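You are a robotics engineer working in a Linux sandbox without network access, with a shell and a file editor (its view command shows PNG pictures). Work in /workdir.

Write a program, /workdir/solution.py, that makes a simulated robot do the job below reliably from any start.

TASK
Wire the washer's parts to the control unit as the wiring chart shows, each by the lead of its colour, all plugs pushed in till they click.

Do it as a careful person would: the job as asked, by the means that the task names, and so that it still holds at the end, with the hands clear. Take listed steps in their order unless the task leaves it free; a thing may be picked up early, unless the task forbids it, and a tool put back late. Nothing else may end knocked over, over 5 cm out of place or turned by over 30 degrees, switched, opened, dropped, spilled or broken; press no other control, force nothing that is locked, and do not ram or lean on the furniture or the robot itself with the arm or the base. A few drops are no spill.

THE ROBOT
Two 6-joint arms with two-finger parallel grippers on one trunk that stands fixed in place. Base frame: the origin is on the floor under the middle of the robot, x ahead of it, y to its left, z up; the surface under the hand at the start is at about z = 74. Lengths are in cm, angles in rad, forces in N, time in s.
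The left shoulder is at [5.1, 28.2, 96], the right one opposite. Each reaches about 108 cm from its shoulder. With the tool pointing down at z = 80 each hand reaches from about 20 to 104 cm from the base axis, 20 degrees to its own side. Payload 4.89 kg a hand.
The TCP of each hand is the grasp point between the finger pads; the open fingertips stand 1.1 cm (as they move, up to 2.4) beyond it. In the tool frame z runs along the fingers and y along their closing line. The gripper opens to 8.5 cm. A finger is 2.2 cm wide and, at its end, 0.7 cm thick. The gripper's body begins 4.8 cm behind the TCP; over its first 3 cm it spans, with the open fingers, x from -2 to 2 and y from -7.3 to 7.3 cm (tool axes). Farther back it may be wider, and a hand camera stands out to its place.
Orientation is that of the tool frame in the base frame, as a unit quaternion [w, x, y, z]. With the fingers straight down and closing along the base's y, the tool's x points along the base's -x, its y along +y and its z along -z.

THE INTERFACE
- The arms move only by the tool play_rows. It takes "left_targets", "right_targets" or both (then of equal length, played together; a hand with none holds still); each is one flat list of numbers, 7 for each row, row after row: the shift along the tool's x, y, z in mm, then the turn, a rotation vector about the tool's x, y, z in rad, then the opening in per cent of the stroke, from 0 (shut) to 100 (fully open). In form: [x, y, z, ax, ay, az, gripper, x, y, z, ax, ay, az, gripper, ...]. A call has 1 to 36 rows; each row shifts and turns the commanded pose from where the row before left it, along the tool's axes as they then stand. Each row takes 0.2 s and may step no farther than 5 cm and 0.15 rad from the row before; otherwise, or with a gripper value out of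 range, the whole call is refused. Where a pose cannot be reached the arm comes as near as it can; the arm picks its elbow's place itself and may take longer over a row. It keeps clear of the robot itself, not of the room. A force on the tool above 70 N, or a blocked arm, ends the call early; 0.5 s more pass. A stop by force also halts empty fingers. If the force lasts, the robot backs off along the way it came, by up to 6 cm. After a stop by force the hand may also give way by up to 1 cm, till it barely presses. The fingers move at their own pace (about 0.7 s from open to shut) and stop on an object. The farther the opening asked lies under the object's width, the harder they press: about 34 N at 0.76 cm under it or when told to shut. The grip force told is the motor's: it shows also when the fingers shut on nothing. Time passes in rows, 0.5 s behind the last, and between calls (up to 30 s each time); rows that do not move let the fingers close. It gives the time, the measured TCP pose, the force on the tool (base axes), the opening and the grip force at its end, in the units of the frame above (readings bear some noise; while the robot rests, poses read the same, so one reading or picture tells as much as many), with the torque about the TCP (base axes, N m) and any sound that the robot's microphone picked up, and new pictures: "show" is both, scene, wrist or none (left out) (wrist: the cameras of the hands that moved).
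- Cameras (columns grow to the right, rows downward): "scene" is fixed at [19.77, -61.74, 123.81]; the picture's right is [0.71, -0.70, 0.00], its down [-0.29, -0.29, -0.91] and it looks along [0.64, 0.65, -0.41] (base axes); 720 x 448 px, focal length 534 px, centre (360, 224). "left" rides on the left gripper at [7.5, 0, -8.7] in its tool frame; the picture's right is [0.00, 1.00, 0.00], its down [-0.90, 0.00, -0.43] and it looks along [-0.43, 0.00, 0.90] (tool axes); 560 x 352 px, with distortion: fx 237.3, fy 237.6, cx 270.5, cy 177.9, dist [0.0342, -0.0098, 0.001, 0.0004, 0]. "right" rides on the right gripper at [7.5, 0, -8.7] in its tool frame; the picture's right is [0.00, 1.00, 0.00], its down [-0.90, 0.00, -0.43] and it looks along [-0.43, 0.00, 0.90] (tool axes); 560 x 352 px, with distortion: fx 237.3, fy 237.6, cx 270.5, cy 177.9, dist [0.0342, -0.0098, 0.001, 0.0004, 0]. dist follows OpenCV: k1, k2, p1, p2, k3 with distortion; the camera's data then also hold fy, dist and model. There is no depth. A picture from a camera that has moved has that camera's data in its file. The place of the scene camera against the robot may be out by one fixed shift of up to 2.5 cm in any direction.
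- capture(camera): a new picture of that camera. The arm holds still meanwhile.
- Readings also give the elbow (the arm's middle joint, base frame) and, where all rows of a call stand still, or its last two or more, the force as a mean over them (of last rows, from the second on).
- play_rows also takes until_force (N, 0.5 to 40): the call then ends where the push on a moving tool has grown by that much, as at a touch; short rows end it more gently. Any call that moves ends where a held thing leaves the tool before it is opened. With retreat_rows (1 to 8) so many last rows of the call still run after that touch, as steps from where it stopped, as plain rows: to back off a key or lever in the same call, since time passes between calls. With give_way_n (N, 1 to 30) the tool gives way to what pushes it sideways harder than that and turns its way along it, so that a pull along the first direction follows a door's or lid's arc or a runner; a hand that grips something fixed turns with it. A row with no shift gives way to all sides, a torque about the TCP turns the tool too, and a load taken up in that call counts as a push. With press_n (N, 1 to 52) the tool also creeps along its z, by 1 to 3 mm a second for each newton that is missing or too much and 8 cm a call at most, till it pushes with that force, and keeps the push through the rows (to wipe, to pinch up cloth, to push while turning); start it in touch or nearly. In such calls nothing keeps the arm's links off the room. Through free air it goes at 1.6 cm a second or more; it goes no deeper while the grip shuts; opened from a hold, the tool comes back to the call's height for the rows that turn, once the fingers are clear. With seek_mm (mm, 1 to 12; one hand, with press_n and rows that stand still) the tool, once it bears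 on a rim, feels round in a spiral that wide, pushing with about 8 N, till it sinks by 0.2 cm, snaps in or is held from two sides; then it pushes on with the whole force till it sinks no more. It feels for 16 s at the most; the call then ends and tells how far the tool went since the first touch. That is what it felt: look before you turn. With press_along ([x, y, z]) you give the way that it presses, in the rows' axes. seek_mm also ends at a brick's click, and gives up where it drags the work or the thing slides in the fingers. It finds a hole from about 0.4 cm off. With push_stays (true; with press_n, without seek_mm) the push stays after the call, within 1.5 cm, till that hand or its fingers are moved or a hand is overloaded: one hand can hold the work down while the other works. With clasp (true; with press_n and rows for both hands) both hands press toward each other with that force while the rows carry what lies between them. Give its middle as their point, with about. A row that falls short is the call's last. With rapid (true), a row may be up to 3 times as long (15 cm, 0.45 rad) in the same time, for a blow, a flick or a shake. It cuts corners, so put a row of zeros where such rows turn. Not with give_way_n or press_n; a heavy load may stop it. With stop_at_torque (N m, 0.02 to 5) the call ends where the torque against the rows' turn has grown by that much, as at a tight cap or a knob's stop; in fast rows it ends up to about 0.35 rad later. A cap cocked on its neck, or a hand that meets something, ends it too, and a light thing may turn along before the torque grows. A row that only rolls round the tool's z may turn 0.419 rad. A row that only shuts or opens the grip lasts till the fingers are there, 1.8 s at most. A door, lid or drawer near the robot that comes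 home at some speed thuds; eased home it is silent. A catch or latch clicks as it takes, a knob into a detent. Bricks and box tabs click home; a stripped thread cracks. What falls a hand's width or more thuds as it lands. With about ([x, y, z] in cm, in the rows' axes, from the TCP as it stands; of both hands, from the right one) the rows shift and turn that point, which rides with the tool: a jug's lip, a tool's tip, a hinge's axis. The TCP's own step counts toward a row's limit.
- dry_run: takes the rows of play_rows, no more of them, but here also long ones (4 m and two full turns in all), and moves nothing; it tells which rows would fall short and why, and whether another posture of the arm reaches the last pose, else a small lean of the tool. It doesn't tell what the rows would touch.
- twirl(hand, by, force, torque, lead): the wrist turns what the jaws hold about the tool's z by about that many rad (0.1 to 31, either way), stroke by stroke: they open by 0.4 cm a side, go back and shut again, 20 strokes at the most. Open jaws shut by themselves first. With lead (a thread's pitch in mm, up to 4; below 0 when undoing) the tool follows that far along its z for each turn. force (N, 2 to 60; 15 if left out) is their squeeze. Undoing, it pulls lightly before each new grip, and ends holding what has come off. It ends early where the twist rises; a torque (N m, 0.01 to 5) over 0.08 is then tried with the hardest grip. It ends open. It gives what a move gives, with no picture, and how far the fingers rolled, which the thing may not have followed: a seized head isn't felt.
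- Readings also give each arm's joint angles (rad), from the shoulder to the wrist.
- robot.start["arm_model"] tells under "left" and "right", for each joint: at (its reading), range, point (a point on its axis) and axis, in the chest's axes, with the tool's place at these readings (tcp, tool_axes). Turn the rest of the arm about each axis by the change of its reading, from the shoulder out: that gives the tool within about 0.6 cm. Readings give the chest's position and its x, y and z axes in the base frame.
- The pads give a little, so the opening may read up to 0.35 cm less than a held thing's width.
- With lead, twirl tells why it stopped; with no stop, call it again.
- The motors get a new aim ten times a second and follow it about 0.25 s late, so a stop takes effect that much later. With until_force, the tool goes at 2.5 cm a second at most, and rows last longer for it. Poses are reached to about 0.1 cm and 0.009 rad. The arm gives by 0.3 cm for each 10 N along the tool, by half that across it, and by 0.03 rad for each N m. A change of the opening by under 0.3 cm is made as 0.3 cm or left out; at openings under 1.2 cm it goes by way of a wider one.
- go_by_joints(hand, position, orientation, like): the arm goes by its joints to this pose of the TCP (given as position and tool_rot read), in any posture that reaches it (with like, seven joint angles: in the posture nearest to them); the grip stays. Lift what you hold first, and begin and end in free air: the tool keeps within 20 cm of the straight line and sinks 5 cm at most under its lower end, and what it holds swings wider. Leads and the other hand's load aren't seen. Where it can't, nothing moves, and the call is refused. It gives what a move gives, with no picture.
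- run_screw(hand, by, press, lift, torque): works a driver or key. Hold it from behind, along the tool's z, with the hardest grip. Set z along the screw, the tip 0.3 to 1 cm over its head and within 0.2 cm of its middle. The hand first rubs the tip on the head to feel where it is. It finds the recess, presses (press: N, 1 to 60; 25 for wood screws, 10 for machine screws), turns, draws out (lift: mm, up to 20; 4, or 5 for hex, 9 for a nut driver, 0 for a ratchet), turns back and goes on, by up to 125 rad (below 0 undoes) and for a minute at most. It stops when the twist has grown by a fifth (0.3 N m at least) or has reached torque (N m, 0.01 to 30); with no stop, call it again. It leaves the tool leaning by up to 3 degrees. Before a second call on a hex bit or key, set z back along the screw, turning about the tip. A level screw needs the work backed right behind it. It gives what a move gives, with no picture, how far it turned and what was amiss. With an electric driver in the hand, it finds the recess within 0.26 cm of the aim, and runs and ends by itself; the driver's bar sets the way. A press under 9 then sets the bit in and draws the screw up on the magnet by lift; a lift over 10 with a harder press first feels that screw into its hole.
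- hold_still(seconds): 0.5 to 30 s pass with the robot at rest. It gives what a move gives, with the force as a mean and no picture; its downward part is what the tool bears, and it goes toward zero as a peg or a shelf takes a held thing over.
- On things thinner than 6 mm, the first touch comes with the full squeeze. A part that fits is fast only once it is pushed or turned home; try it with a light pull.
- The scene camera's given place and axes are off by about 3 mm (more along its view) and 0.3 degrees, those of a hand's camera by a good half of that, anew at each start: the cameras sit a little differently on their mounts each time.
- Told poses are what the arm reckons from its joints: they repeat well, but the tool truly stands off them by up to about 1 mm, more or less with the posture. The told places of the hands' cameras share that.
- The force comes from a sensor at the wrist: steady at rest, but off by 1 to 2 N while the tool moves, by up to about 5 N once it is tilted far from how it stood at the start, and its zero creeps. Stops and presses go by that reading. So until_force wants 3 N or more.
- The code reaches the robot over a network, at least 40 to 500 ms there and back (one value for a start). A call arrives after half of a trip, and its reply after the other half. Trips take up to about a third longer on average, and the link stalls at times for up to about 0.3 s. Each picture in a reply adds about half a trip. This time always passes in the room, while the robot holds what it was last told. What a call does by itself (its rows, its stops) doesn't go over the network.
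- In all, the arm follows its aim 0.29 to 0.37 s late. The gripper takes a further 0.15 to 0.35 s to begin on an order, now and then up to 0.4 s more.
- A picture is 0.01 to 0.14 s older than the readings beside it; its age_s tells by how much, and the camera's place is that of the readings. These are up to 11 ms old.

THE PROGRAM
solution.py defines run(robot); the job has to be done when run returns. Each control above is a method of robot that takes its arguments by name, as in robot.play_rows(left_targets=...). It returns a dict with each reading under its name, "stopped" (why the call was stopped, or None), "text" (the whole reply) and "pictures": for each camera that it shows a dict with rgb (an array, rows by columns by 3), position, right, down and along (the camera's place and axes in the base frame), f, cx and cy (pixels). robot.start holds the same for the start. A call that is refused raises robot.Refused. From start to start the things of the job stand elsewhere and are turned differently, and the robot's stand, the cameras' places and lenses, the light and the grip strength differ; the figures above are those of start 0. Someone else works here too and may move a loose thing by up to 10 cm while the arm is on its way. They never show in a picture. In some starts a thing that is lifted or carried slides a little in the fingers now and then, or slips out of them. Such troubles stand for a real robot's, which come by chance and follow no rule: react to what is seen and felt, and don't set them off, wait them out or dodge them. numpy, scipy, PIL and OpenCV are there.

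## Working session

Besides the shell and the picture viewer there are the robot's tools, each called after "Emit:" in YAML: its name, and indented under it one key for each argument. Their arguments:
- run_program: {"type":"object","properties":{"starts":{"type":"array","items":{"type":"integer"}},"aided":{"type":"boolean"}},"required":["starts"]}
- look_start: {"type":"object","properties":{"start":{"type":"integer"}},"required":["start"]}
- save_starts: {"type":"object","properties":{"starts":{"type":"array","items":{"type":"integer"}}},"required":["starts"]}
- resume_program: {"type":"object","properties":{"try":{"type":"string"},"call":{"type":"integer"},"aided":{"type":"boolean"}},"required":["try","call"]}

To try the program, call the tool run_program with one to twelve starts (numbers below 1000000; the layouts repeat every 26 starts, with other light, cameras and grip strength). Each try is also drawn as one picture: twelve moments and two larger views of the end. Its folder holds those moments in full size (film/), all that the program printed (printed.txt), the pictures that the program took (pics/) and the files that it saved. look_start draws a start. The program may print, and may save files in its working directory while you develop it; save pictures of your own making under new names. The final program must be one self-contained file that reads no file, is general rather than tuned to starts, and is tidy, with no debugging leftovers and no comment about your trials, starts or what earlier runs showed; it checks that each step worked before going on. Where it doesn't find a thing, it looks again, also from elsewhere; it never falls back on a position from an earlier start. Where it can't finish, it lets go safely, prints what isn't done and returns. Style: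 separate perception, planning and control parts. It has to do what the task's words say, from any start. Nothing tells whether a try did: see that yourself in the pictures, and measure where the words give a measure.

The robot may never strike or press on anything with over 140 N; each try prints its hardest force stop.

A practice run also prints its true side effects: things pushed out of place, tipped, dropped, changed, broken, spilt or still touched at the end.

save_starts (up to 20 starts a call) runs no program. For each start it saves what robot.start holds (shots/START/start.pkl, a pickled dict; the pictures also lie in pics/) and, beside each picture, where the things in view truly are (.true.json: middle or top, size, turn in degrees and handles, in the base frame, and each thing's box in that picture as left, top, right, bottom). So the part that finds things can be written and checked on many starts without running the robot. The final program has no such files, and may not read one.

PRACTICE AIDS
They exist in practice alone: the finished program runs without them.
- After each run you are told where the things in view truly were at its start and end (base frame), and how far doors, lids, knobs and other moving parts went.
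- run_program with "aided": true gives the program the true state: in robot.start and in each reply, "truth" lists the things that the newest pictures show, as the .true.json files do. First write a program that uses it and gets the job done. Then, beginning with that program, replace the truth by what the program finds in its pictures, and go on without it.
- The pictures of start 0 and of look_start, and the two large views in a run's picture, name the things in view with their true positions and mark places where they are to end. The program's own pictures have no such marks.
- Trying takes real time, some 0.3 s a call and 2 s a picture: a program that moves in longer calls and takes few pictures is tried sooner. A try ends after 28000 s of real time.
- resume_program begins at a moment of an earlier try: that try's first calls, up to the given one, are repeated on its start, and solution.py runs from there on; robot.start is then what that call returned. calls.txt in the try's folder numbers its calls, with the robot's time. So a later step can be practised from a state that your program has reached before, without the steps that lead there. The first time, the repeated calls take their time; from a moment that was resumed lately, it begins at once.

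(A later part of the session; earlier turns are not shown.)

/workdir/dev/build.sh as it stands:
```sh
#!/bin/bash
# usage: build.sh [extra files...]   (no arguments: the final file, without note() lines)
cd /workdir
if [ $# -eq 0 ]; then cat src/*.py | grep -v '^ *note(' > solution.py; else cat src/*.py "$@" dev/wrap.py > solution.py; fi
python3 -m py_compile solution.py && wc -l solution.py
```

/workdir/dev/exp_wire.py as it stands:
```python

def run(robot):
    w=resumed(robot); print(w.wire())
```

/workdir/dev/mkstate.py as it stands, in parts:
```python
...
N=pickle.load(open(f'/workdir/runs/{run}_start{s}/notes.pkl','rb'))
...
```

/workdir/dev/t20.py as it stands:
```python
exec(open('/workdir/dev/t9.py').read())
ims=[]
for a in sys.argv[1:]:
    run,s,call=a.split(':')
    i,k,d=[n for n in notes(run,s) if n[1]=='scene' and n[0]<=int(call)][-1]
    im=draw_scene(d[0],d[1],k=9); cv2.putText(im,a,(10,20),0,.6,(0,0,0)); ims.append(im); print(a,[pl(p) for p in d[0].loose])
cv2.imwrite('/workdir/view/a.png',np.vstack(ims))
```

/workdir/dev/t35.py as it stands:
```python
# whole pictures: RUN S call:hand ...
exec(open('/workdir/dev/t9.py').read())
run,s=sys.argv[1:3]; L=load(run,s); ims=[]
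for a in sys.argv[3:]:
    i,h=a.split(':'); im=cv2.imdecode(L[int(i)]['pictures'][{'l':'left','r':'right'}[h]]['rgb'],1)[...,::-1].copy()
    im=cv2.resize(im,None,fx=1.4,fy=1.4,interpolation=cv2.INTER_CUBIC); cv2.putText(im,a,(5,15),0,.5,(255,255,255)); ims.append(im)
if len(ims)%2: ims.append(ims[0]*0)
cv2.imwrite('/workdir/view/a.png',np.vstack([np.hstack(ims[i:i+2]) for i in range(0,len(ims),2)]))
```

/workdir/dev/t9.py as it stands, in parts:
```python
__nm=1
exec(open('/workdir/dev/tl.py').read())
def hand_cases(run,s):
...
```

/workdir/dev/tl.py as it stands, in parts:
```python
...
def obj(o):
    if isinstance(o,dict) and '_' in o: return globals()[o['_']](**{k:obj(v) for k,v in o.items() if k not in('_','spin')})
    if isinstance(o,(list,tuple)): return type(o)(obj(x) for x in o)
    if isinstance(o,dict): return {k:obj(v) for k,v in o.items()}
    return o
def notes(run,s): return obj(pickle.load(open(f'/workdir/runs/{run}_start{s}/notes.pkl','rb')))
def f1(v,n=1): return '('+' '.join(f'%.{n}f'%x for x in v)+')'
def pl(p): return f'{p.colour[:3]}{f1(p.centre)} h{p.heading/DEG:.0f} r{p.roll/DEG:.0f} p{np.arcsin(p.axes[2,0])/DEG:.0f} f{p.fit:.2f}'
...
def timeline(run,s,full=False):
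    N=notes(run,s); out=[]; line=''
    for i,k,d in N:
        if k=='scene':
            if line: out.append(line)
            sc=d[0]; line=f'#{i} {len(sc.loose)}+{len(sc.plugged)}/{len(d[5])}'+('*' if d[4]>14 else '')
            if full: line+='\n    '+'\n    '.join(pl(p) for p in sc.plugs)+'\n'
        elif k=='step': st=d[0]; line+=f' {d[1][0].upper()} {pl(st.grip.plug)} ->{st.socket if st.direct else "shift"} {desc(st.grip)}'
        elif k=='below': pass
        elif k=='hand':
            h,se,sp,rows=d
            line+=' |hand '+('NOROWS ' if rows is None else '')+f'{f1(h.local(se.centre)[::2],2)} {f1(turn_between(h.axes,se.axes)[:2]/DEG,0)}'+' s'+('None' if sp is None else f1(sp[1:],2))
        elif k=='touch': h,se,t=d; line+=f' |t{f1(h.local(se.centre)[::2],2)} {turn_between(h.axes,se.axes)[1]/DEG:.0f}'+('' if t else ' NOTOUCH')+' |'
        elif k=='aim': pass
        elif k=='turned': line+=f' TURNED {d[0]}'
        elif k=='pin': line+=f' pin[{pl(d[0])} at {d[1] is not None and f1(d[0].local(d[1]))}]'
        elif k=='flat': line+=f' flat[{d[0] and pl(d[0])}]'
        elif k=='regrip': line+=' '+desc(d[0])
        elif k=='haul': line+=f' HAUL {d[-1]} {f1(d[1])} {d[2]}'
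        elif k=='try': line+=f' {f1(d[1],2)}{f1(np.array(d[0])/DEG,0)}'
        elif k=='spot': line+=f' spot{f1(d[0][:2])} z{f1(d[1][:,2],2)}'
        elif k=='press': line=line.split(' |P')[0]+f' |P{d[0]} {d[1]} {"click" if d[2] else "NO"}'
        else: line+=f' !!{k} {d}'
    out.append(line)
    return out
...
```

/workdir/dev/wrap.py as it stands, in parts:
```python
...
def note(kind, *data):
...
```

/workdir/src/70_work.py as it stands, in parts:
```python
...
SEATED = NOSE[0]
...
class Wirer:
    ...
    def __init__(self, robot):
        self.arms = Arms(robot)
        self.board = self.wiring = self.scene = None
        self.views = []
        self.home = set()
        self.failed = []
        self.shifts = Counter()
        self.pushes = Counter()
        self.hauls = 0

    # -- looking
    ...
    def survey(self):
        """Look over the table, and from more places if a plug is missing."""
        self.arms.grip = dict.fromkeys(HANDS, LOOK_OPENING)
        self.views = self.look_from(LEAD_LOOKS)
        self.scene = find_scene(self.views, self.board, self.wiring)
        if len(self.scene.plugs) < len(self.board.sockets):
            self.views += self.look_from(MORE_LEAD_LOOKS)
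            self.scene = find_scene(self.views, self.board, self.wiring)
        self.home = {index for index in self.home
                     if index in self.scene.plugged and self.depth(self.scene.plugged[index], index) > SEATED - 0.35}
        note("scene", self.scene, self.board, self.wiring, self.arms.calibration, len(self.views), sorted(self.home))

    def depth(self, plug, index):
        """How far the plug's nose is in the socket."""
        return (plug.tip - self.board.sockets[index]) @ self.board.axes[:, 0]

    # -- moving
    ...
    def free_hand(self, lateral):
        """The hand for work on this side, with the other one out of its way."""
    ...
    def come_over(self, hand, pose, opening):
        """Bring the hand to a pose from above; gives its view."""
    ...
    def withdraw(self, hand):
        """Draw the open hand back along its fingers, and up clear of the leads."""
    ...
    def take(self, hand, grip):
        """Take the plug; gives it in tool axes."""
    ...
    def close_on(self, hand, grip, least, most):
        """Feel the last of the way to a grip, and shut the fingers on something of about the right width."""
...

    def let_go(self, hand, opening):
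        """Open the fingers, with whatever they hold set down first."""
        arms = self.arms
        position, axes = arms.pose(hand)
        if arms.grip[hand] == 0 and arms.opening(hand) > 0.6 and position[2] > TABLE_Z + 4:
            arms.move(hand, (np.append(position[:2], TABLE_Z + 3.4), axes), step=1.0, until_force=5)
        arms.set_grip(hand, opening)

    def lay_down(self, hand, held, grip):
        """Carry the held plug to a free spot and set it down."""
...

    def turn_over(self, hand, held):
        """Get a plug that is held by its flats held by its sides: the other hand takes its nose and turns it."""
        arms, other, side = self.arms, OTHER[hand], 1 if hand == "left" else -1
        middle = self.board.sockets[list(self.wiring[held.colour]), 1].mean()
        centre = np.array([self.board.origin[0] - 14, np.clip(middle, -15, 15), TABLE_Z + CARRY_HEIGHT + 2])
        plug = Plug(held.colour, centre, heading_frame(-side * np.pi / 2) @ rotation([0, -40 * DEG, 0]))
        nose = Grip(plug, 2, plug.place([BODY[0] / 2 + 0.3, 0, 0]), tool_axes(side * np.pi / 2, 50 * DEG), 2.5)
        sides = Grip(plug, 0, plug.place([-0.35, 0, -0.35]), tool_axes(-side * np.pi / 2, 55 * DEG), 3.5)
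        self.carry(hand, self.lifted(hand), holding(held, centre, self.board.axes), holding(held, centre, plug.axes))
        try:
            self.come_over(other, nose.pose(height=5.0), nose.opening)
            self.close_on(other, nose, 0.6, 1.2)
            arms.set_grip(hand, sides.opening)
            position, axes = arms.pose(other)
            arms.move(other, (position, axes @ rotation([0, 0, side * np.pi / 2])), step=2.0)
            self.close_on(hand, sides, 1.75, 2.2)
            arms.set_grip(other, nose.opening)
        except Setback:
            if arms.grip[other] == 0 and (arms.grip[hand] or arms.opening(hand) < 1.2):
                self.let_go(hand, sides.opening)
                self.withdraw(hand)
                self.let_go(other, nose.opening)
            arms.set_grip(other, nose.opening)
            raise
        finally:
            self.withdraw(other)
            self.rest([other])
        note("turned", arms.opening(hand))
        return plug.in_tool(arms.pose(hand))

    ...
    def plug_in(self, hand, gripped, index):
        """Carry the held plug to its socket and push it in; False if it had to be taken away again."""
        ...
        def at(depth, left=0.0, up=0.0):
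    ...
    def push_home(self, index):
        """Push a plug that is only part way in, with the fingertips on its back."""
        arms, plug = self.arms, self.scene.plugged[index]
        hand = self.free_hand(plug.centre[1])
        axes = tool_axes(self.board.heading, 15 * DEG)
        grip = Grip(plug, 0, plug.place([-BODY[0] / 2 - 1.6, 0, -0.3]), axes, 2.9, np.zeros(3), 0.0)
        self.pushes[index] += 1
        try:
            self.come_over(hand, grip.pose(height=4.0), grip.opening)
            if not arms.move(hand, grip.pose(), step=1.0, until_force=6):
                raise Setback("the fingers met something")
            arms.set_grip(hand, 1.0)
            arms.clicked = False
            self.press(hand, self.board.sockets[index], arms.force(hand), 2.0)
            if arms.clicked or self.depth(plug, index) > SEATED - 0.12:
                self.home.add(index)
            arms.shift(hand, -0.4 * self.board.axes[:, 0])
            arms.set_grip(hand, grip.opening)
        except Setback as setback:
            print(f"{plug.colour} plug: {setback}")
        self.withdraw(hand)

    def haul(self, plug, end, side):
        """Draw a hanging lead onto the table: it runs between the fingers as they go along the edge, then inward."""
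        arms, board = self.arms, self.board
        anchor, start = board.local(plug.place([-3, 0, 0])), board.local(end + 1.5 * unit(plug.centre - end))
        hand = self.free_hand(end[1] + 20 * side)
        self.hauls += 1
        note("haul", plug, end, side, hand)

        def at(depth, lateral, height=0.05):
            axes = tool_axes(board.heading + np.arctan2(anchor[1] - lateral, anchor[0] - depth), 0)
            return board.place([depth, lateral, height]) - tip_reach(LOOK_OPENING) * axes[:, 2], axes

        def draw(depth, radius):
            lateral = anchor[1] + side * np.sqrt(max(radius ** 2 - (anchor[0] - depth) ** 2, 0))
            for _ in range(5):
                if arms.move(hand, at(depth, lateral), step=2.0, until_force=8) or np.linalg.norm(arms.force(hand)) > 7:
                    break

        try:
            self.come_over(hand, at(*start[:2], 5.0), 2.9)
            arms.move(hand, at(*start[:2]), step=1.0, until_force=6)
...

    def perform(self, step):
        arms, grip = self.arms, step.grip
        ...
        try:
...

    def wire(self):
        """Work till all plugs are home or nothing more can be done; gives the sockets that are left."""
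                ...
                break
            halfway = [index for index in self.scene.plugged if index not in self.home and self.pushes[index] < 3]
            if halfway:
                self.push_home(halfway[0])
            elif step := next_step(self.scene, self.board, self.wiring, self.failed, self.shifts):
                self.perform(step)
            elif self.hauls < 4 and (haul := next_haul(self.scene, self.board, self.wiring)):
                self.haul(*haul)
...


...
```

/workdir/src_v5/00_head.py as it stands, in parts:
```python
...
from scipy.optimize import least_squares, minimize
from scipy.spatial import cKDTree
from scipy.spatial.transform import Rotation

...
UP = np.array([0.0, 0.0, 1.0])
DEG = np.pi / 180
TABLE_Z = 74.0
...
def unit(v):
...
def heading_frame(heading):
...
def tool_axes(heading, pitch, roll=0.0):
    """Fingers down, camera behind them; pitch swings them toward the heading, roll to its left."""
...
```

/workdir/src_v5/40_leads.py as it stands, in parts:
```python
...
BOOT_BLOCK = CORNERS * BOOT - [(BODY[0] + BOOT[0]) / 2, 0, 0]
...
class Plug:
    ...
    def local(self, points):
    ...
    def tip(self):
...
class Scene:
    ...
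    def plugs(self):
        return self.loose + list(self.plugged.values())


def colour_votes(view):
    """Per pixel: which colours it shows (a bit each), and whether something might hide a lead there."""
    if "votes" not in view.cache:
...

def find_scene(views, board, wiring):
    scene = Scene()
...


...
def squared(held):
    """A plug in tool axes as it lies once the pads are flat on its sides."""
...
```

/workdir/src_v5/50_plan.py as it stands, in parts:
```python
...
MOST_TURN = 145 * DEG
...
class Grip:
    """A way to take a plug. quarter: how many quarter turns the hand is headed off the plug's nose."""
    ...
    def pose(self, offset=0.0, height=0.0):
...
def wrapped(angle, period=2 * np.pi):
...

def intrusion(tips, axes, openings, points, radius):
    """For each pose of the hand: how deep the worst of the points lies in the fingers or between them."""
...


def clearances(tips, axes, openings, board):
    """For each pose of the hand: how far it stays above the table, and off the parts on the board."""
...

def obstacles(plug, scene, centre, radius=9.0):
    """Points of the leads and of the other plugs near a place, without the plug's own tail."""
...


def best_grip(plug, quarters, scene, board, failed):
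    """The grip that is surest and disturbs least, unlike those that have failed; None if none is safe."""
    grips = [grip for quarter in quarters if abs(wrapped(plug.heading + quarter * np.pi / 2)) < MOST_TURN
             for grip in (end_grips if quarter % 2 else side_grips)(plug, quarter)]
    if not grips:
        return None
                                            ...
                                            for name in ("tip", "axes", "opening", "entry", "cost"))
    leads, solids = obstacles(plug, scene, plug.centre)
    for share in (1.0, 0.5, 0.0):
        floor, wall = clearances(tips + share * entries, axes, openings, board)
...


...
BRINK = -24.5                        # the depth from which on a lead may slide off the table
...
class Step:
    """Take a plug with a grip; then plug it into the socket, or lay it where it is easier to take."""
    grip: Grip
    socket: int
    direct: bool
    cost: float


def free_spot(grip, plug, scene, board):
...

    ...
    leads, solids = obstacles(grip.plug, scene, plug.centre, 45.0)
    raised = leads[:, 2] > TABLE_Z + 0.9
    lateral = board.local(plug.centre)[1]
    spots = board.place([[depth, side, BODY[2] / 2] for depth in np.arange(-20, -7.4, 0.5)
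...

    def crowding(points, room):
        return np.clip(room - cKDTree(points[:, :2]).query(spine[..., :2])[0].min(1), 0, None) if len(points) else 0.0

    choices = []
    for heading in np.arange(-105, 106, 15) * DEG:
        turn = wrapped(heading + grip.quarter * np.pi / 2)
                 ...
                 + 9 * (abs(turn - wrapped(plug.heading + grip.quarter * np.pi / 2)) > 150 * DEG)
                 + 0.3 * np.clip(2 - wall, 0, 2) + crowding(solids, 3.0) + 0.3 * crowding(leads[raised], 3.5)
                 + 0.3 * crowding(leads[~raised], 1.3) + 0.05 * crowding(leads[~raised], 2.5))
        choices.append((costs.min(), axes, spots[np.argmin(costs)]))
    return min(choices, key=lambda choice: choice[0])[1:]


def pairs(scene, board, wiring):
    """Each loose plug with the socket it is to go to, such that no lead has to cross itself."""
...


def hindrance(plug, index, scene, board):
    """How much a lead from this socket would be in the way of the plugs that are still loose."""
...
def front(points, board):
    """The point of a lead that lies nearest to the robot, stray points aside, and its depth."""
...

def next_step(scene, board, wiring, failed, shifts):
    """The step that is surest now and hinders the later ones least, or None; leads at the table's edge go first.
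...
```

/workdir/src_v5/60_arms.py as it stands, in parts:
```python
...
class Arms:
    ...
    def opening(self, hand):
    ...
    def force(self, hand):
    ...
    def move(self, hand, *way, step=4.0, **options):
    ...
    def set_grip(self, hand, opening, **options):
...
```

```bash
cd /workdir && python3 - <<'EOF'
import re
def sub(path, a, b, n=1):
    s=open(path).read(); assert s.count(a)>=1, (path,a); assert n==0 or s.count(a)==n,(path,a,s.count(a)); open(path,'w').write(s.replace(a,b))
H,L,P,W='src/00_head.py','src/40_leads.py','src/50_plan.py','src/70_work.py'
sub(H,"from scipy.spatial import cKDTree\n","from scipy.sparse.csgraph import dijkstra\nfrom scipy.spatial import cKDTree, distance_matrix\n")
sub(L,'''def find_scene(views, board, wiring):''','''def lead_spots(plug, points):
    """Straight, low spots of a plug's lead: each one's place, the heading to the plug, the length of lead to it."""
    points = np.vstack([plug.place(BOOT_BLOCK).mean(0), points])
    gaps = distance_matrix(points, points)
    along = dijkstra(np.where(gaps < 5.0, gaps, 0), indices=0)
    for i in np.flatnonzero((along > 3) & (along < 30) & (points[:, 2] < TABLE_Z + 0.9)):
        near = gaps[i] < 1.6
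        if near.sum() > 4 and np.ptp(along[near]) > 2:
            way, place = np.polyfit(along[near] - along[i], points[near], 1)
            if np.abs(place + np.outer(along[near] - along[i], way) - points[near]).max() < 0.35:
                yield place, np.arctan2(-way[1], -way[0]), along[i]


def find_scene(views, board, wiring):''')
sub(L,'''        return self.loose + list(self.plugged.values())
''','''        return self.loose + list(self.plugged.values())

    def without_lead(self, colour):
        return replace(self, leads={**self.leads, colour: np.zeros((0, 3))})
''')
sub(P,'''def intrusion(tips''','''def plug_grips(plug, quarters):
    return [grip for quarter in quarters if abs(wrapped(plug.heading + quarter * np.pi / 2)) < MOST_TURN
            for grip in (end_grips if quarter % 2 else side_grips)(plug, quarter)]


def lead_grips(plug, points):
    """Pinches on the lead, for a plug that can't be reached at all."""
    return [Grip(plug, 0, np.append(place[:2], TABLE_Z + 0.16), tool_axes(wrapped(heading, np.pi), 0), 1.8,
                 cost=0.015 * length) for place, heading, length in lead_spots(plug, points)]


def intrusion(tips''')
sub(P,'''def obstacles(plug, scene, centre, radius=9.0):''','''def obstacles(plug, scene, centre, radius):''')
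sub(P,'''def best_grip(plug, quarters, scene, board, failed):
    """The grip that is surest and disturbs least, unlike those that have failed; None if none is safe."""
    grips = [grip for quarter in quarters if abs(wrapped(plug.heading + quarter * np.pi / 2)) < MOST_TURN
             for grip in (end_grips if quarter % 2 else side_grips)(plug, quarter)]
    if not grips:''','''def best_grip(grips, scene, board, failed):
    """The grip that is surest and disturbs least, unlike those that have failed; None if none is safe."""
    if not grips:''')
sub(P,'''    leads, solids = obstacles(plug, scene, plug.centre)
''','''    plug = grips[0].plug
    leads, solids = obstacles(plug, scene, plug.centre, np.linalg.norm(tips - plug.centre, axis=1).max() + 7.6)
''')
sub(P,'''    """Take a plug with a grip; then plug it into the socket, or lay it where it is easier to take."""
    grip: Grip
    socket: int
    direct: bool
    cost: float

''','''    """Take hold with a grip and "plug" into the socket, or "shift" or "tow" the plug to where it is easier to take."""
    kind: str
    grip: Grip
    socket: int
    cost: float


def crowding(lines, points, room):
    """For each line of places: by how much the nearest of the points is closer than room, seen from above."""
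    if len(points) == 0:
        return np.zeros(len(lines))
    return np.clip(room - cKDTree(points[:, :2]).query(lines[..., :2])[0].min(1), 0, None)


def clutter(lines, leads, solids):
    """For each line of places: how much the leads and plugs round it would hinder a grip there."""
    raised = leads[:, 2] > TABLE_Z + 0.9
    return (crowding(lines, solids, 3.0) + 0.3 * crowding(lines, leads[raised], 3.5)
            + 0.3 * crowding(lines, leads[~raised], 1.3) + 0.05 * crowding(lines, leads[~raised], 2.5))

''')
sub(P,'''    raised = leads[:, 2] > TABLE_Z + 0.9
    lateral = board''','''    lateral = board''')
sub(P,'''
    def crowding(points, room):
        return np.clip(room - cKDTree(points[:, :2]).query(spine[..., :2])[0].min(1), 0, None) if len(points) else 0.0

''','')
sub(P,'''                 + 0.3 * np.clip(2 - wall, 0, 2) + crowding(solids, 3.0) + 0.3 * crowding(leads[raised], 3.5)
                 + 0.3 * crowding(leads[~raised], 1.3) + 0.05 * crowding(leads[~raised], 2.5))
''','''                 + 0.3 * np.clip(2 - wall, 0, 2) + clutter(spine, leads, solids))
''')
sub(P,'''def pairs(scene, board, wiring):''','''def free_pull(grip, scene, board):
    """How to move a pinched lead so that its plug, carried along or trailing, gets to where there is room."""
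    plug = grip.plug
    leads, solids = obstacles(plug, scene.without_lead(plug.colour), plug.centre, 60.0)
    link = (grip.tip - plug.centre) * [1, 1, 0]
    pulls = np.array([length * heading_frame(turn * DEG) @ unit(link)
                      for turn in range(-75, 76, 15) for length in range(6, 19, 2)])
    ends = grip.tip + pulls
    places = np.stack([plug.centre + pulls, ends - np.linalg.norm(link) * unit(link + pulls)], 1)
    depths = board.local(places)[..., 0]
    wall = clearances(ends, np.tile(grip.axes, (len(ends), 1, 1)), np.full(len(ends), grip.opening), board)[1]
    costs = (0.02 * np.linalg.norm(pulls, axis=1) + 0.15 * np.abs(depths - np.clip(depths, -19, -9)).sum(1)
             + clutter(places, leads, solids) + 9 * (wall < 0.5) + 9 * (board.local(ends)[:, 0] < BRINK + 2)
             + 0.4 * crowding(np.linspace(grip.tip + 0.2 * pulls, ends, 10, axis=1),
                              np.vstack([leads[leads[:, 2] > TABLE_Z + 1.5], solids]), 3.0))
    return pulls[np.argmin(costs)]


def pairs(scene, board, wiring):''')
s=open(P).read(); i=s.index('def next_step(')
open(P,'w').write(s[:i]+'''def next_step(scene, board, wiring, failed, tries):
    """The step that is surest now and hinders the later ones least, or None; leads at the table's edge go first.

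    failed: the grips that didn't hold; tries: how often each kind of step was taken for each socket.
    """
    steps = []
    for plug, index in pairs(scene, board, wiring):
        lead, sockets = scene.leads[plug.colour], wiring[plug.colour]
        depth = front(lead, board)[1]
        urgency = 0.12 * np.clip(BRINK + 3.5 - depth, 0, 5)
        grip = best_grip(plug_grips(plug, [0]), scene, board, failed)
        doubt = grip.cost + 0.3 * tries["plug", index] if grip else np.inf
        if grip:
            order = 0.25 * (index != sockets[0]) + hindrance(plug, index, scene, board)
            steps.append(Step("plug", grip, index, doubt + order - urgency))
        if grip and depth < BRINK and not tries["shift", index] and any(i in scene.plugged for i in sockets):
            steps.append(Step("shift", grip, index, doubt + 0.5 - urgency))
        if doubt > 0.6 and (grip := best_grip(plug_grips(plug, range(4)), scene, board, failed)):
            steps.append(Step("shift", grip, index, grip.cost + 0.8 + 0.5 * tries["shift", index] - urgency))
        if doubt > 1.0 and (grip := best_grip(lead_grips(plug, lead), scene.without_lead(plug.colour), board, failed)):
            steps.append(Step("tow", grip, index, grip.cost + 1.4 + 0.4 * tries["tow", index] - urgency))
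    return min(steps, key=lambda step: step.cost, default=None)

''')
sub(W,'''        self.shifts = Counter()
        self.pushes = Counter()
        self.hauls = 0
''','''        self.tries = Counter()
''')
sub(W,'''        self.home = {index for index in self.home
                     if index in self.scene.plugged and self.depth(self.scene.plugged[index], index) > SEATED - 0.35}
''','''        self.home = {index for index in self.home if self.looks_seated(index, 0.28)}
''')
sub(W,'''    def depth(self, plug, index):
        """How far the plug's nose is in the socket."""
        return (plug.tip - self.board.sockets[index]) @ self.board.axes[:, 0]
''','''    def looks_seated(self, index, slack):
        """Whether the pictures show a plug straight in the socket and all the way in, give or take the slack."""
        plug = self.scene.plugged.get(index)
        return (plug is not None and abs(plug.heading - self.board.heading) < 7 * DEG
                and (plug.tip - self.board.sockets[index]) @ self.board.axes[:, 0] > SEATED - slack)
''')
sub(W,"        self.pushes[index] += 1\n",'        self.tries["push", index] += 1\n')
sub(W,"self.depth(plug, index) > SEATED - 0.12","self.looks_seated(index, 0.12)")
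sub(W,"        self.hauls += 1\n",'        self.tries["haul"] += 1\n')
sub(W,'''            for _ in range(5):
                if arms.move(hand, at(depth, lateral), step=2.0, until_force=8) or np.linalg.norm(arms.force(hand)) > 7:
                    break
''','''            self.drag(hand, at(depth, lateral))
''')
sub(W,'''    def let_go(self, hand, opening):''','''    def drag(self, hand, pose):
        """Go to a pose with a lead between the fingers, unless it holds the hand back."""
        for _ in range(5):
            if self.arms.move(hand, pose, step=2.0, until_force=8) or np.linalg.norm(self.arms.force(hand)) > 7:
                break

    def aloft(self, hand):
        """Whether the hand holds a plug above the table."""
        arms = self.arms
        return arms.grip[hand] == 0 and arms.opening(hand) > 0.6 and arms.pose(hand)[0][2] > TABLE_Z + 4

    def let_go(self, hand, opening):''')
sub(W,'''        if arms.grip[hand] == 0 and arms.opening(hand) > 0.6 and position[2] > TABLE_Z + 4:
''','''        if self.aloft(hand):
''')
sub(W,'''    def turn_over(self, hand, held):''','''    def tow(self, hand, grip):
        """Pinch the lead on the table, and draw its plug out from where it lies."""
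        arms = self.arms
        self.come_over(hand, grip.pose(height=5.0), grip.opening)
        self.close_on(hand, replace(grip, tip=grip.tip - 0.12 * UP), 0.15, 0.65)
        pull = free_pull(grip, self.scene, self.board)
        note("pull", pull)
        self.drag(hand, grip.pose(0.1 * pull, 1.2))
        self.drag(hand, grip.pose(pull, 1.2))
        arms.set_grip(hand, grip.opening)

    def turn_over(self, hand, held):''')
s=open(W).read(); i=s.index('    def perform('); j=s.index('    def wire(')
open(W,'w').write(s[:i]+'''    def handle(self, hand, step):
        """Take the plug, and plug it in or lay it down elsewhere."""
        arms, grip, direct = self.arms, step.grip, step.kind == "plug"
        held = self.take(hand, grip)
        if direct:
            held = squared(held) if arms.opening(hand) > 1.75 else self.turn_over(hand, squared(held))
        if not (direct and self.plug_in(hand, held, step.socket)):
            self.failed.append(grip)
            self.lay_down(hand, held, grip)
        arms.set_grip(hand, 2.9 if direct else grip.opening + 0.2)

    def perform(self, step):
        grip = step.grip
        hand = self.free_hand(grip.tip[1] + self.board.sockets[step.socket, 1] * (step.kind == "plug"))
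        self.tries[step.kind, step.socket] += 1
        note("step", step, hand)
        try:
            if step.kind == "tow":
                self.tow(hand, grip)
            else:
                self.handle(hand, step)
        except Setback as setback:
            note("setback", str(setback))
            print(f"{grip.plug.colour} plug: {setback}")
            self.failed.append(grip)
            if self.aloft(hand):
                self.arms.move(hand, grip.pose(height=4.0), step=2.0, until_force=18)
            self.let_go(hand, grip.opening)
        self.withdraw(hand)

'''+s[j:])
sub(W,'''            halfway = [index for index in self.scene.plugged if index not in self.home and self.pushes[index] < 3]''','''            halfway = [index for index in self.scene.plugged if index not in self.home and self.tries["push", index] < 3]''')
sub(W,"self.failed, self.shifts)","self.failed, self.tries)")
sub(W,"elif self.hauls < 4 and",'elif self.tries["haul"] < 4 and')
# dev tools
sub('dev/tl.py',"    if isinstance(o,dict) and '_' in o:","    if isinstance(o,dict) and 'direct' in o: o=dict(o); o['kind']='plug' if o.pop('direct') else 'shift'\n    if isinstance(o,dict) and '_' in o:")
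sub('dev/tl.py','st.socket if st.direct else "shift"','st.socket if st.kind=="plug" else st.kind')
sub('dev/mkstate.py',"    if isinstance(o,dict) and '_' in o:","    if isinstance(o,dict) and 'direct' in o: o=dict(o); o['kind']='plug' if o.pop('direct') else 'shift'\n    if isinstance(o,dict) and '_' in o:")
EOF
cat > dev/t37.py <<'EOF'
# replan all logged scenes: which choices change; tow coverage
exec(open('/workdir/dev/t9.py').read())
import os
from multiprocessing import Pool
def job(a):
    run,s=a; N=notes(run,s); out=[]; tries=Counter(); failed=[]
    for (i,k,d),(i2,k2,d2) in zip(N,N[1:]):
        if k=='setback': failed.append(st.grip)
        if k=='scene' and k2=='step':
            sc,B,W=d[:3]; st=d2[0]; new=next_step(sc,B,W,failed,tries); tries[st.kind,st.socket]+=1
            if st.kind=='shift': failed.append(st.grip)
            if new is None or (new.kind,new.socket)!=(st.kind,st.socket):
                out.append(f'{run}:{s}:{i} was {st.kind} {st.socket} {st.cost:.2f} now '+(f'{new.kind} {new.socket} {new.cost:.2f} {pl(new.grip.plug)}' if new else 'None')+(f' at {f1(new.grip.tip)} pull {f1(free_pull(new.grip,sc,B))}' if new and new.kind=='tow' else ''))
    return out[:4]
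A=[(run,os.path.basename(d0).split('_start')[1]) for run in sys.argv[1:] for d0 in sorted(glob.glob(f'/workdir/runs/{run}_*'))]
with Pool(4) as p:
    for o in p.map(job,A):
        for l in o: print(l)
EOF
nproc; time python3 dev/t37.py 018 020
```

```text
2
018:25:210 was plug 5 0.55 now plug 7 0.45 yel(81.3 -22.8 75.0) h-67 r89 p-1 f0.89
018:25:229 was plug 5 0.38 now plug 7 0.52 yel(81.5 -25.0 74.9) h-72 r-90 p0 f0.85
018:25:257 was shift 7 0.91 now plug 7 0.53 yel(81.3 -25.1 75.0) h-72 r89 p-0 f0.87
018:25:287 was plug 8 0.35 now plug 7 0.30 yel(65.9 -28.1 74.9) h-105 r-90 p0 f0.92
018:32:294 was plug 8 1.18 now shift 9 1.17 pur(73.4 -32.0 75.0) h-86 r-89 p1 f0.76
018:32:325 was shift 9 0.93 now plug 9 0.27 pur(69.5 -36.1 74.8) h-87 r2 p-1 f0.85
018:36:315 was shift 0 1.52 now plug 0 0.25 red(68.7 39.9 74.9) h94 r90 p2 f0.88
018:36:345 was shift 0 2.53 now plug 0 0.31 red(70.3 41.4 74.7) h81 r1 p-0 f0.89
018:43:191 was shift 1 0.86 now plug 7 0.67 yel(73.0 -28.9 75.0) h-111 r-90 p-0 f0.92
018:43:209 was plug 1 0.26 now plug 0 0.26 red(78.0 38.2 75.0) h84 r-90 p2 f0.92
018:43:238 was shift 0 0.92 now plug 0 0.30 red(71.4 41.3 74.7) h100 r-0 p0 f0.93
018:43:285 was shift 8 0.92 now plug 7 0.65 yel(73.0 -28.9 75.0) h-112 r89 p-0 f0.91
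020:51:298 was shift 1 1.42 now tow 1 1.58 blu(83.6 34.9 74.8) h72 r-0 p-1 f0.90 at (79.2 21.4 74.2) pull (-14.0 0.7 0.0)
020:51:387 was plug 5 1.89 now tow 5 1.75 pur(80.4 6.2 75.2) h23 r-0 p-23 f0.81 at (73.0 -15.9 74.2) pull (-5.9 -1.2 0.0)
020:51:402 was plug 5 2.12 now tow 5 1.75 pur(80.4 6.2 75.3) h23 r-2 p-23 f0.79 at (73.0 -15.8 74.2) pull (-5.9 -1.2 0.0)
020:51:418 was plug 5 2.12 now tow 5 1.75 pur(80.4 6.2 75.3) h23 r-1 p-22 f0.82 at (72.9 -15.9 74.2) pull (-7.2 -3.6 0.0)
020:57:296 was plug 8 1.64 now tow 7 1.58 yel(84.4 -33.2 74.8) h-73 r2 p1 f0.85 at (79.2 -20.5 74.2) pull (-13.9 1.9 0.0)
020:57:324 was shift 7 5.87 now tow 7 1.58 yel(84.4 -33.2 74.8) h-73 r0 p-0 f0.80 at (79.2 -20.5 74.2) pull (-11.9 1.7 0.0)
020:57:342 was shift 7 6.68 now tow 7 1.57 yel(84.6 -33.5 74.8) h-71 r-0 p0 f0.86 at (79.3 -21.3 74.2) pull (-7.2 16.5 0.0)
020:60:311 was plug 8 2.27 now tow 6 1.75 blu(84.2 -27.0 74.8) h-59 r-3 p-0 f0.80 at (77.2 -14.7 74.2) pull (-3.0 5.2 0.0)
020:60:340 was shift 6 3.80 now tow 6 1.84 blu(84.2 -27.0 74.8) h-59 r-2 p-0 f0.71 at (77.3 -14.9 74.2) pull (-3.0 5.2 0.0)
020:60:355 was shift 6 4.60 now tow 6 1.72 blu(84.2 -27.0 74.9) h-60 r-4 p1 f0.72 at (76.0 -11.7 74.2) pull (-8.5 5.3 0.0)
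020:60:370 was shift 6 5.13 now tow 6 1.91 blu(84.2 -27.0 74.9) h-60 r-3 p1 f0.72 at (75.9 -11.5 74.2) pull (-8.5 5.3 0.0)
real	2m28.638s
user	4m20.934s
sys	0m27.429s
```

```bash
cd /workdir; python3 dev/mkstate.py 020 60 340; dev/build.sh dev/state.py dev/exp_wire.py
```

```text
1688 solution.py
```

Emit:
resume_program:
  try: "020_start60"
  call: 340

```text
start 60: the program ran to its end; ended at 1049 s after 53 calls; force stops 0; side effects: none; picture: runs/021_start60/film.png
truly, at the start (base frame, cm): red lead middle [67.3, 4.1, 74.3]; red plug middle [63.9, 31.9, 74.8], turned 17.0 degrees; red plug middle [69.6, -23.9, 74.8], turned -174.0 degrees; blue lead middle [79.4, 9.3, 74.4]; blue plug middle [76.5, 37.2, 74.8], turned -2.0 degrees; blue plug middle [84.9, -18.2, 74.8], turned -172.0 degrees; yellow lead middle [79.9, 1.2, 74.4]; yellow plug middle [81.5, 29.1, 74.8], turned -2.0 degrees; yellow plug middle [79.1, -26.7, 74.8], turned -175.0 degrees; green lead middle [65.8, -4.4, 74.3]; green plug middle [62.9, 23.5, 74.8], turned 8.0 degrees; green plug middle [68.0, -32.5, 74.8], turned -176.0 degrees; purple lead middle [77.7, 2.1, 74.3]; purple plug middle [73.8, 29.8, 74.8], turned 11.0 degrees; purple plug middle [83.4, -25.1, 74.8], turned -173.0 degrees
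truly, at the end (base frame, cm): red lead middle [74.2, 13.5, 75.9]; red plug middle [85.0, 32.0, 78.5], turned -89.0 degrees; red plug middle [85.0, 4.2, 78.5], turned -88.0 degrees; blue lead middle [74.8, 1.7, 76.1]; blue plug middle [85.0, 19.5, 78.5], turned -89.0 degrees; blue plug middle [85.0, -8.4, 78.5], turned -90.0 degrees; yellow lead middle [75.3, -2.0, 76.0]; yellow plug middle [85.0, 8.4, 78.5], turned -91.0 degrees; yellow plug middle [85.0, -17.5, 78.5], turned -89.0 degrees; green lead middle [71.5, -12.5, 75.9]; green plug middle [85.0, 0.0, 78.5], turned -90.0 degrees; green plug middle [85.0, -26.0, 78.5], turned -91.0 degrees; purple lead middle [76.5, -15.1, 76.5]; purple plug middle [85.0, -4.1, 78.5], turned -92.0 degrees; purple plug middle [85.0, -34.4, 78.5], turned 87.0 degrees
[]
```

```bash
cd /workdir; python3 dev/tl.py 021 60 | cut -c1-260; python3 dev/t23.py 021 60 right 7-18 | cut -c1-150; python3 dev/mkstate.py 020 51 387; dev/build.sh dev/state.py dev/exp_wire.py
```

```text
== 60
#7 1+9/9 R blu(84.2 -27.0 74.9) h-60 r-2 p0 f0.72 ->tow q0 c0.45 (-13.8 0.1 -0.7) o1.8 e0 z(0 0) !!pull (array([-5.99, 10.4 ,  0.  ]),)
#24 1+9/9 R blu(81.3 -22.1 74.8) h-64 r0 p0 f0.81 ->6 q0 c1.47 (-0.3 -0.0 0.3) o2.6 e0 z(8 7) |hand (0.01 0.01) (-8 0) s(0.06 -0.02) |t(0.00 0.02) 0 | (0.68 -0.04 0.02)(-0 -0 -0) |P18.4 0.36 click
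#52 0+10/10
7 932 {} ['l6', 'r6'] (82.85 -27.72 89.00) F (-0 -1 -1) o1.30   
8 938 {} ['l7'] (82.86 -27.75 89.00) F (0 -0 -1) o1.30   
9 941 {} ['r9'] (77.42 -15.13 88.98) F (-1 -0 -0) o1.76   
10 942 {} ['r5'] (77.30 -15.02 81.51) F (-1 0 0) o1.76   
11 946 {'until_force': 6} ['r6'] (77.39 -15.04 76.44) F (0 0 1) o1.76   
12 947 {} ['r1'] (77.39 -15.04 76.45) F (0 0 0) o0.32   
13 949 {'until_force': 8} ['r1'] (76.67 -14.08 77.72) F (-1 -1 -1) o0.32   
14 954 {'until_force': 8} ['r6'] (71.38 -4.71 77.70) F (0 -1 -0) o0.32   
15 955 {} ['r1'] (71.37 -4.70 77.70) F (0 -0 -0) o1.84   
16 957 {} ['r3'] (71.36 -4.69 82.73) F (-0 -0 -1) o1.84   
17 958 {} ['r2'] (71.42 -4.68 89.99) F (-0 -0 -1) o1.84   
18 962 {} ['l11', 'r11'] (75.90 -15.62 88.97) F (0 0 -0) o1.33   
1688 solution.py
```

Emit:
resume_program:
  try: "020_start51"
  call: 387

```text
start 51: the program ran to its end; ended at 1407 s after 191 calls; force stops 0; side effects: none; picture: runs/022_start51/film.png
truly, at the start (base frame, cm): red lead middle [81.5, 16.4, 74.3]; red plug middle [80.9, 44.4, 74.8], turned 1.0 degrees; red plug middle [82.7, -11.4, 74.8], turned 179.0 degrees; blue lead middle [78.5, 8.2, 74.4]; blue plug middle [82.8, 35.9, 74.8], turned -10.0 degrees; blue plug middle [75.9, -19.7, 74.8], turned 178.0 degrees; yellow lead middle [78.3, 5.4, 74.4]; yellow plug middle [73.9, 33.1, 74.8], turned 10.0 degrees; yellow plug middle [84.3, -22.0, 74.8], turned -163.0 degrees; green lead middle [66.9, -0.7, 74.3]; green plug middle [67.2, 27.4, 74.8], turned -1.0 degrees; green plug middle [66.5, -28.8, 74.8], turned 179.0 degrees; purple lead middle [80.7, -11.9, 74.4]; purple plug middle [83.7, 16.0, 74.8], turned -6.0 degrees; purple plug middle [77.7, -39.8, 74.8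], turned 173.0 degrees
truly, at the end (base frame, cm): red lead middle [79.4, 11.9, 76.8]; red plug middle [85.0, 31.9, 78.5], turned 92.0 degrees; red plug middle [84.9, 4.1, 78.5], turned -87.0 degrees; blue lead middle [73.1, 5.3, 75.7]; blue plug middle [85.0, 19.5, 78.5], turned -92.0 degrees; blue plug middle [85.0, -8.4, 78.5], turned -88.0 degrees; yellow lead middle [74.3, -0.4, 77.0]; yellow plug middle [84.8, 8.5, 78.5], turned -92.0 degrees; yellow plug middle [85.0, -17.5, 78.5], turned 89.0 degrees; green lead middle [72.9, -17.4, 76.3]; green plug middle [84.9, -0.1, 78.5], turned -87.0 degrees; green plug middle [84.9, -26.0, 78.6], turned -88.0 degrees; purple lead middle [71.8, -21.2, 75.5]; purple plug middle [83.4, -3.3, 75.1], turned -69.0 degrees; purple plug middle [85.0, -34.5, 78.5], turned -89.0 degrees
purple plug: the fingers met something
purple plug: the plug has moved
purple plug: the plug has moved
purple plug: the plug has moved
purple plug: the plug has moved
[5]
```

```bash
cd /workdir; python3 dev/tl.py 022 51 | cut -c1-280; python3 - <<'EOF'
import subprocess
exec(open('/workdir/dev/t9.py').read())
I=[i for i,k,d in notes('022','51') if k=='scene']
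print(I)
subprocess.run(['python3','dev/t20.py']+[f'022:51:{I[k]}' for k in (1,3,5,7)])
EOF
```

```text
== 51
#7 1+9/9 R pur(80.4 6.2 75.3) h23 r-1 p-22 f0.80 ->tow q0 c0.35 (-13.8 -17.3 -7.3) o1.8 e0 z(0 0) !!pull (array([-5.88, -1.18,  0.  ]),)
#24 1+9/9 R pur(78.9 2.7 75.3) h11 r-2 p-21 f0.68 ->5 q0 c1.71 (-0.2 0.0 -0.3) o3.0 e0 z(-6 0) !!setback ('the fingers met something',)
#39 1+9/9 R pur(78.5 2.9 75.3) h11 r-2 p-22 f0.66 ->tow q0 c0.20 (-8.4 -9.4 -4.9) o1.8 e0 z(0 0) !!pull (array([-0.44, -5.98,  0.  ]),)
#56 1+9/9 R pur(77.9 2.2 75.4) h36 r-49 p-8 f0.65 ->tow q0 c0.32 (-19.1 -4.1 -10.7) o1.8 e0 z(0 0) !!pull (array([-2.57, -5.42,  0.  ]),)
#73 1+9/9 R pur(79.2 -0.3 75.3) h40 r-76 p-7 f0.58 ->5 q0 c1.59 (-1.2 -0.3 -0.0) o2.9 e-4 z(8 14) !!setback ('the plug has moved',)
#86 1+9/9 R pur(79.1 -0.3 75.3) h41 r-76 p-8 f0.61 ->5 q0 c1.77 (-0.3 0.3 -0.0) o3.1 e0 z(7 7) !!setback ('the plug has moved',)
#99 1+9/9 R pur(79.2 -0.3 75.3) h40 r-77 p-7 f0.64 ->shift q0 c1.91 (-1.2 0.3 0.0) o2.9 e0 z(8 13) !!setback ('the plug has moved',)
#112 1+9/9 R pur(79.1 -0.3 75.3) h41 r-75 p-7 f0.62 ->5 q0 c1.97 (-1.2 -0.3 -0.0) o2.5 e-4 z(8 15) !!setback ('the plug has moved',)
#125 1+9/9 R pur(79.1 -0.3 75.3) h40 r-75 p-8 f0.61 ->tow q0 c0.42 (-27.2 2.3 -10.9) o1.8 e0 z(0 0) !!pull (array([-0.06, -6.  ,  0.  ]),)
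#143 1+9/9 R pur(76.2 -1.0 75.3) h74 r-28 p-7 f0.70 ->5 q0 c0.79 (-0.4 0.0 0.3) o2.5 e1 z(1 -28) |hand (-0.02 -0.06) (-16 0) s(0.03 0.00) |t(-0.01 -0.08) 0 | (0.69 -0.03 0.26)(-1 -0 -0) |P0.1 0.88 NO
#171 1+9/9 R pur(82.8 -1.0 75.4) h24 r5 p-23 f0.67 ->tow q0 c0.94 (-22.0 -14.1 -9.3) o1.8 e0 z(0 0) !!pull (array([ -1.61, -11.89,   0.  ]),)
#190 1+9/9
022:51:24 ['pur(78.9 2.7 75.3) h11 r-2 p-21 f0.68']
022:51:56 ['pur(77.9 2.2 75.4) h36 r-49 p-8 f0.65']
022:51:86 ['pur(79.1 -0.3 75.3) h41 r-76 p-8 f0.61']
022:51:112 ['pur(79.1 -0.3 75.3) h41 r-75 p-7 f0.62']
[7, 24, 39, 56, 73, 86, 99, 112, 125, 143, 171, 190]
```

View /workdir/view/a.png

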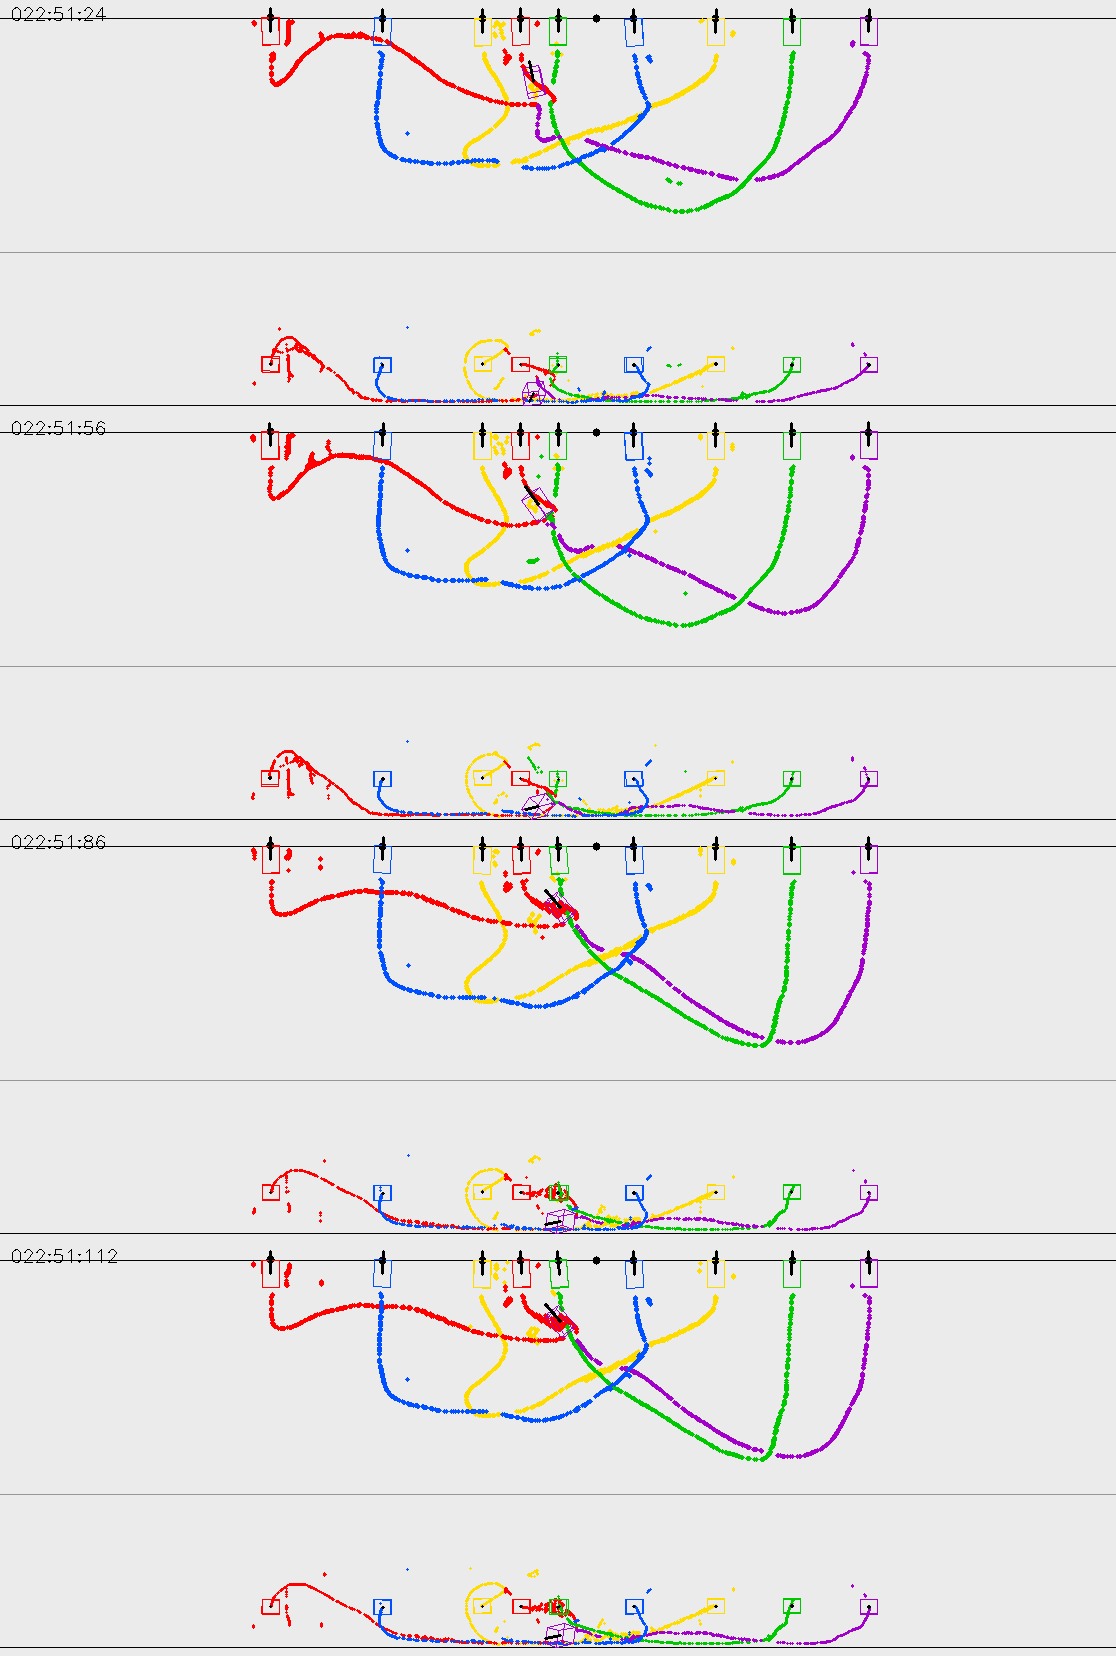

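```bash
cd /workdir && python3 dev/t23.py 022 51 right 13-14 | cut -c1-150;python3 dev/t23.py 022 51 right 62-63 | cut -c1-150; python3 dev/t23.py 022 51 right 131-133 | cut -c1-150; python3 dev/t23.py 022 51 right 149-164 | cut -c1-170; python3 dev/t35.py 022 51 146:r 153:r
```

```text
13 1005 {'until_force': 8} ['r1'] (72.34 -15.97 77.69) F (0 0 -0) o0.29   
14 1008 {'until_force': 8} ['r3'] (67.10 -17.16 77.73) F (0 -1 1) o0.29   
62 1115 {'until_force': 8} ['r1'] (68.12 -18.46 77.76) F (0 0 -1) o0.29   
63 1118 {'until_force': 8} ['r3'] (65.86 -23.21 77.75) F (3 3 0) o0.29   
131 1267 {'until_force': 8} ['r1'] (64.25 -26.18 77.74) F (0 -0 -0) o0.35   
132 1270 {'until_force': 8} ['r3'] (64.25 -31.00 77.80) F (2 4 0) o0.35  stopped in row 3 (right hand): the force on the tool changed by as muc 
133 1272 {'until_force': 8} ['r1'] (64.17 -31.40 77.76) F (3 7 0) o0.35   
149 1307 {'until_force': 6} ['r2'] (74.97 -0.94 77.71) F (0 -1 -0) o2.49   
150 1308 {} ['r1'] (74.98 -1.04 77.76) F (1 -2 1) o2.00   
151 1316 {'until_force': 18} ['r18'] (80.28 -4.17 84.58) F (-0 -1 0) o2.00   
152 1317 {} ['r3'] (80.35 -4.24 81.10) F (0 -0 1) o2.00   
153 1318 {} ['r3'] (80.21 -4.17 81.10) F (0 -1 1) o2.00   
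154 1320 {} ['r5'] (81.70 -4.39 81.20) F (-1 -1 -0) o2.00   
155 1323 {'until_force': 5} ['r14'] (82.79 -4.34 81.13) F (-2 -2 -0) o2.00  stopped in row 10 (right hand): the force on the tool changed by as mu 
156 1324 {} ['r2'] (82.32 -4.88 81.14) F (-0 0 0) o2.00   
157 1326 {} ['r1'] (82.61 -4.96 81.11) F (-1 -0 0) o2.00   
158 1334 {'press_n': 11} ['r3'] (83.47 -4.87 81.38) F (-1 -1 1) o0.00  stopped in row 3 (right hand): the held thing left the tool; the comma 
159 1336 {} ['r3'] (83.67 -4.87 81.39) F (-4 -1 4) o0.00   
160 1337 {} ['r3'] (84.07 -4.88 81.43) F (-2 -1 1) o0.00   
161 1338 {} ['r3'] (84.35 -4.84 81.45) F (-1 -1 0) o0.00   
162 1340 {} ['r1'] (84.35 -4.83 81.46) F (-2 -1 0) o2.88   
163 1342 {} ['r3'] (83.79 -6.29 86.26) F (-1 -1 -0) o2.88   
164 1343 {} ['r2'] (79.88 -6.20 89.92) F (-0 -1 0) o2.88   
```

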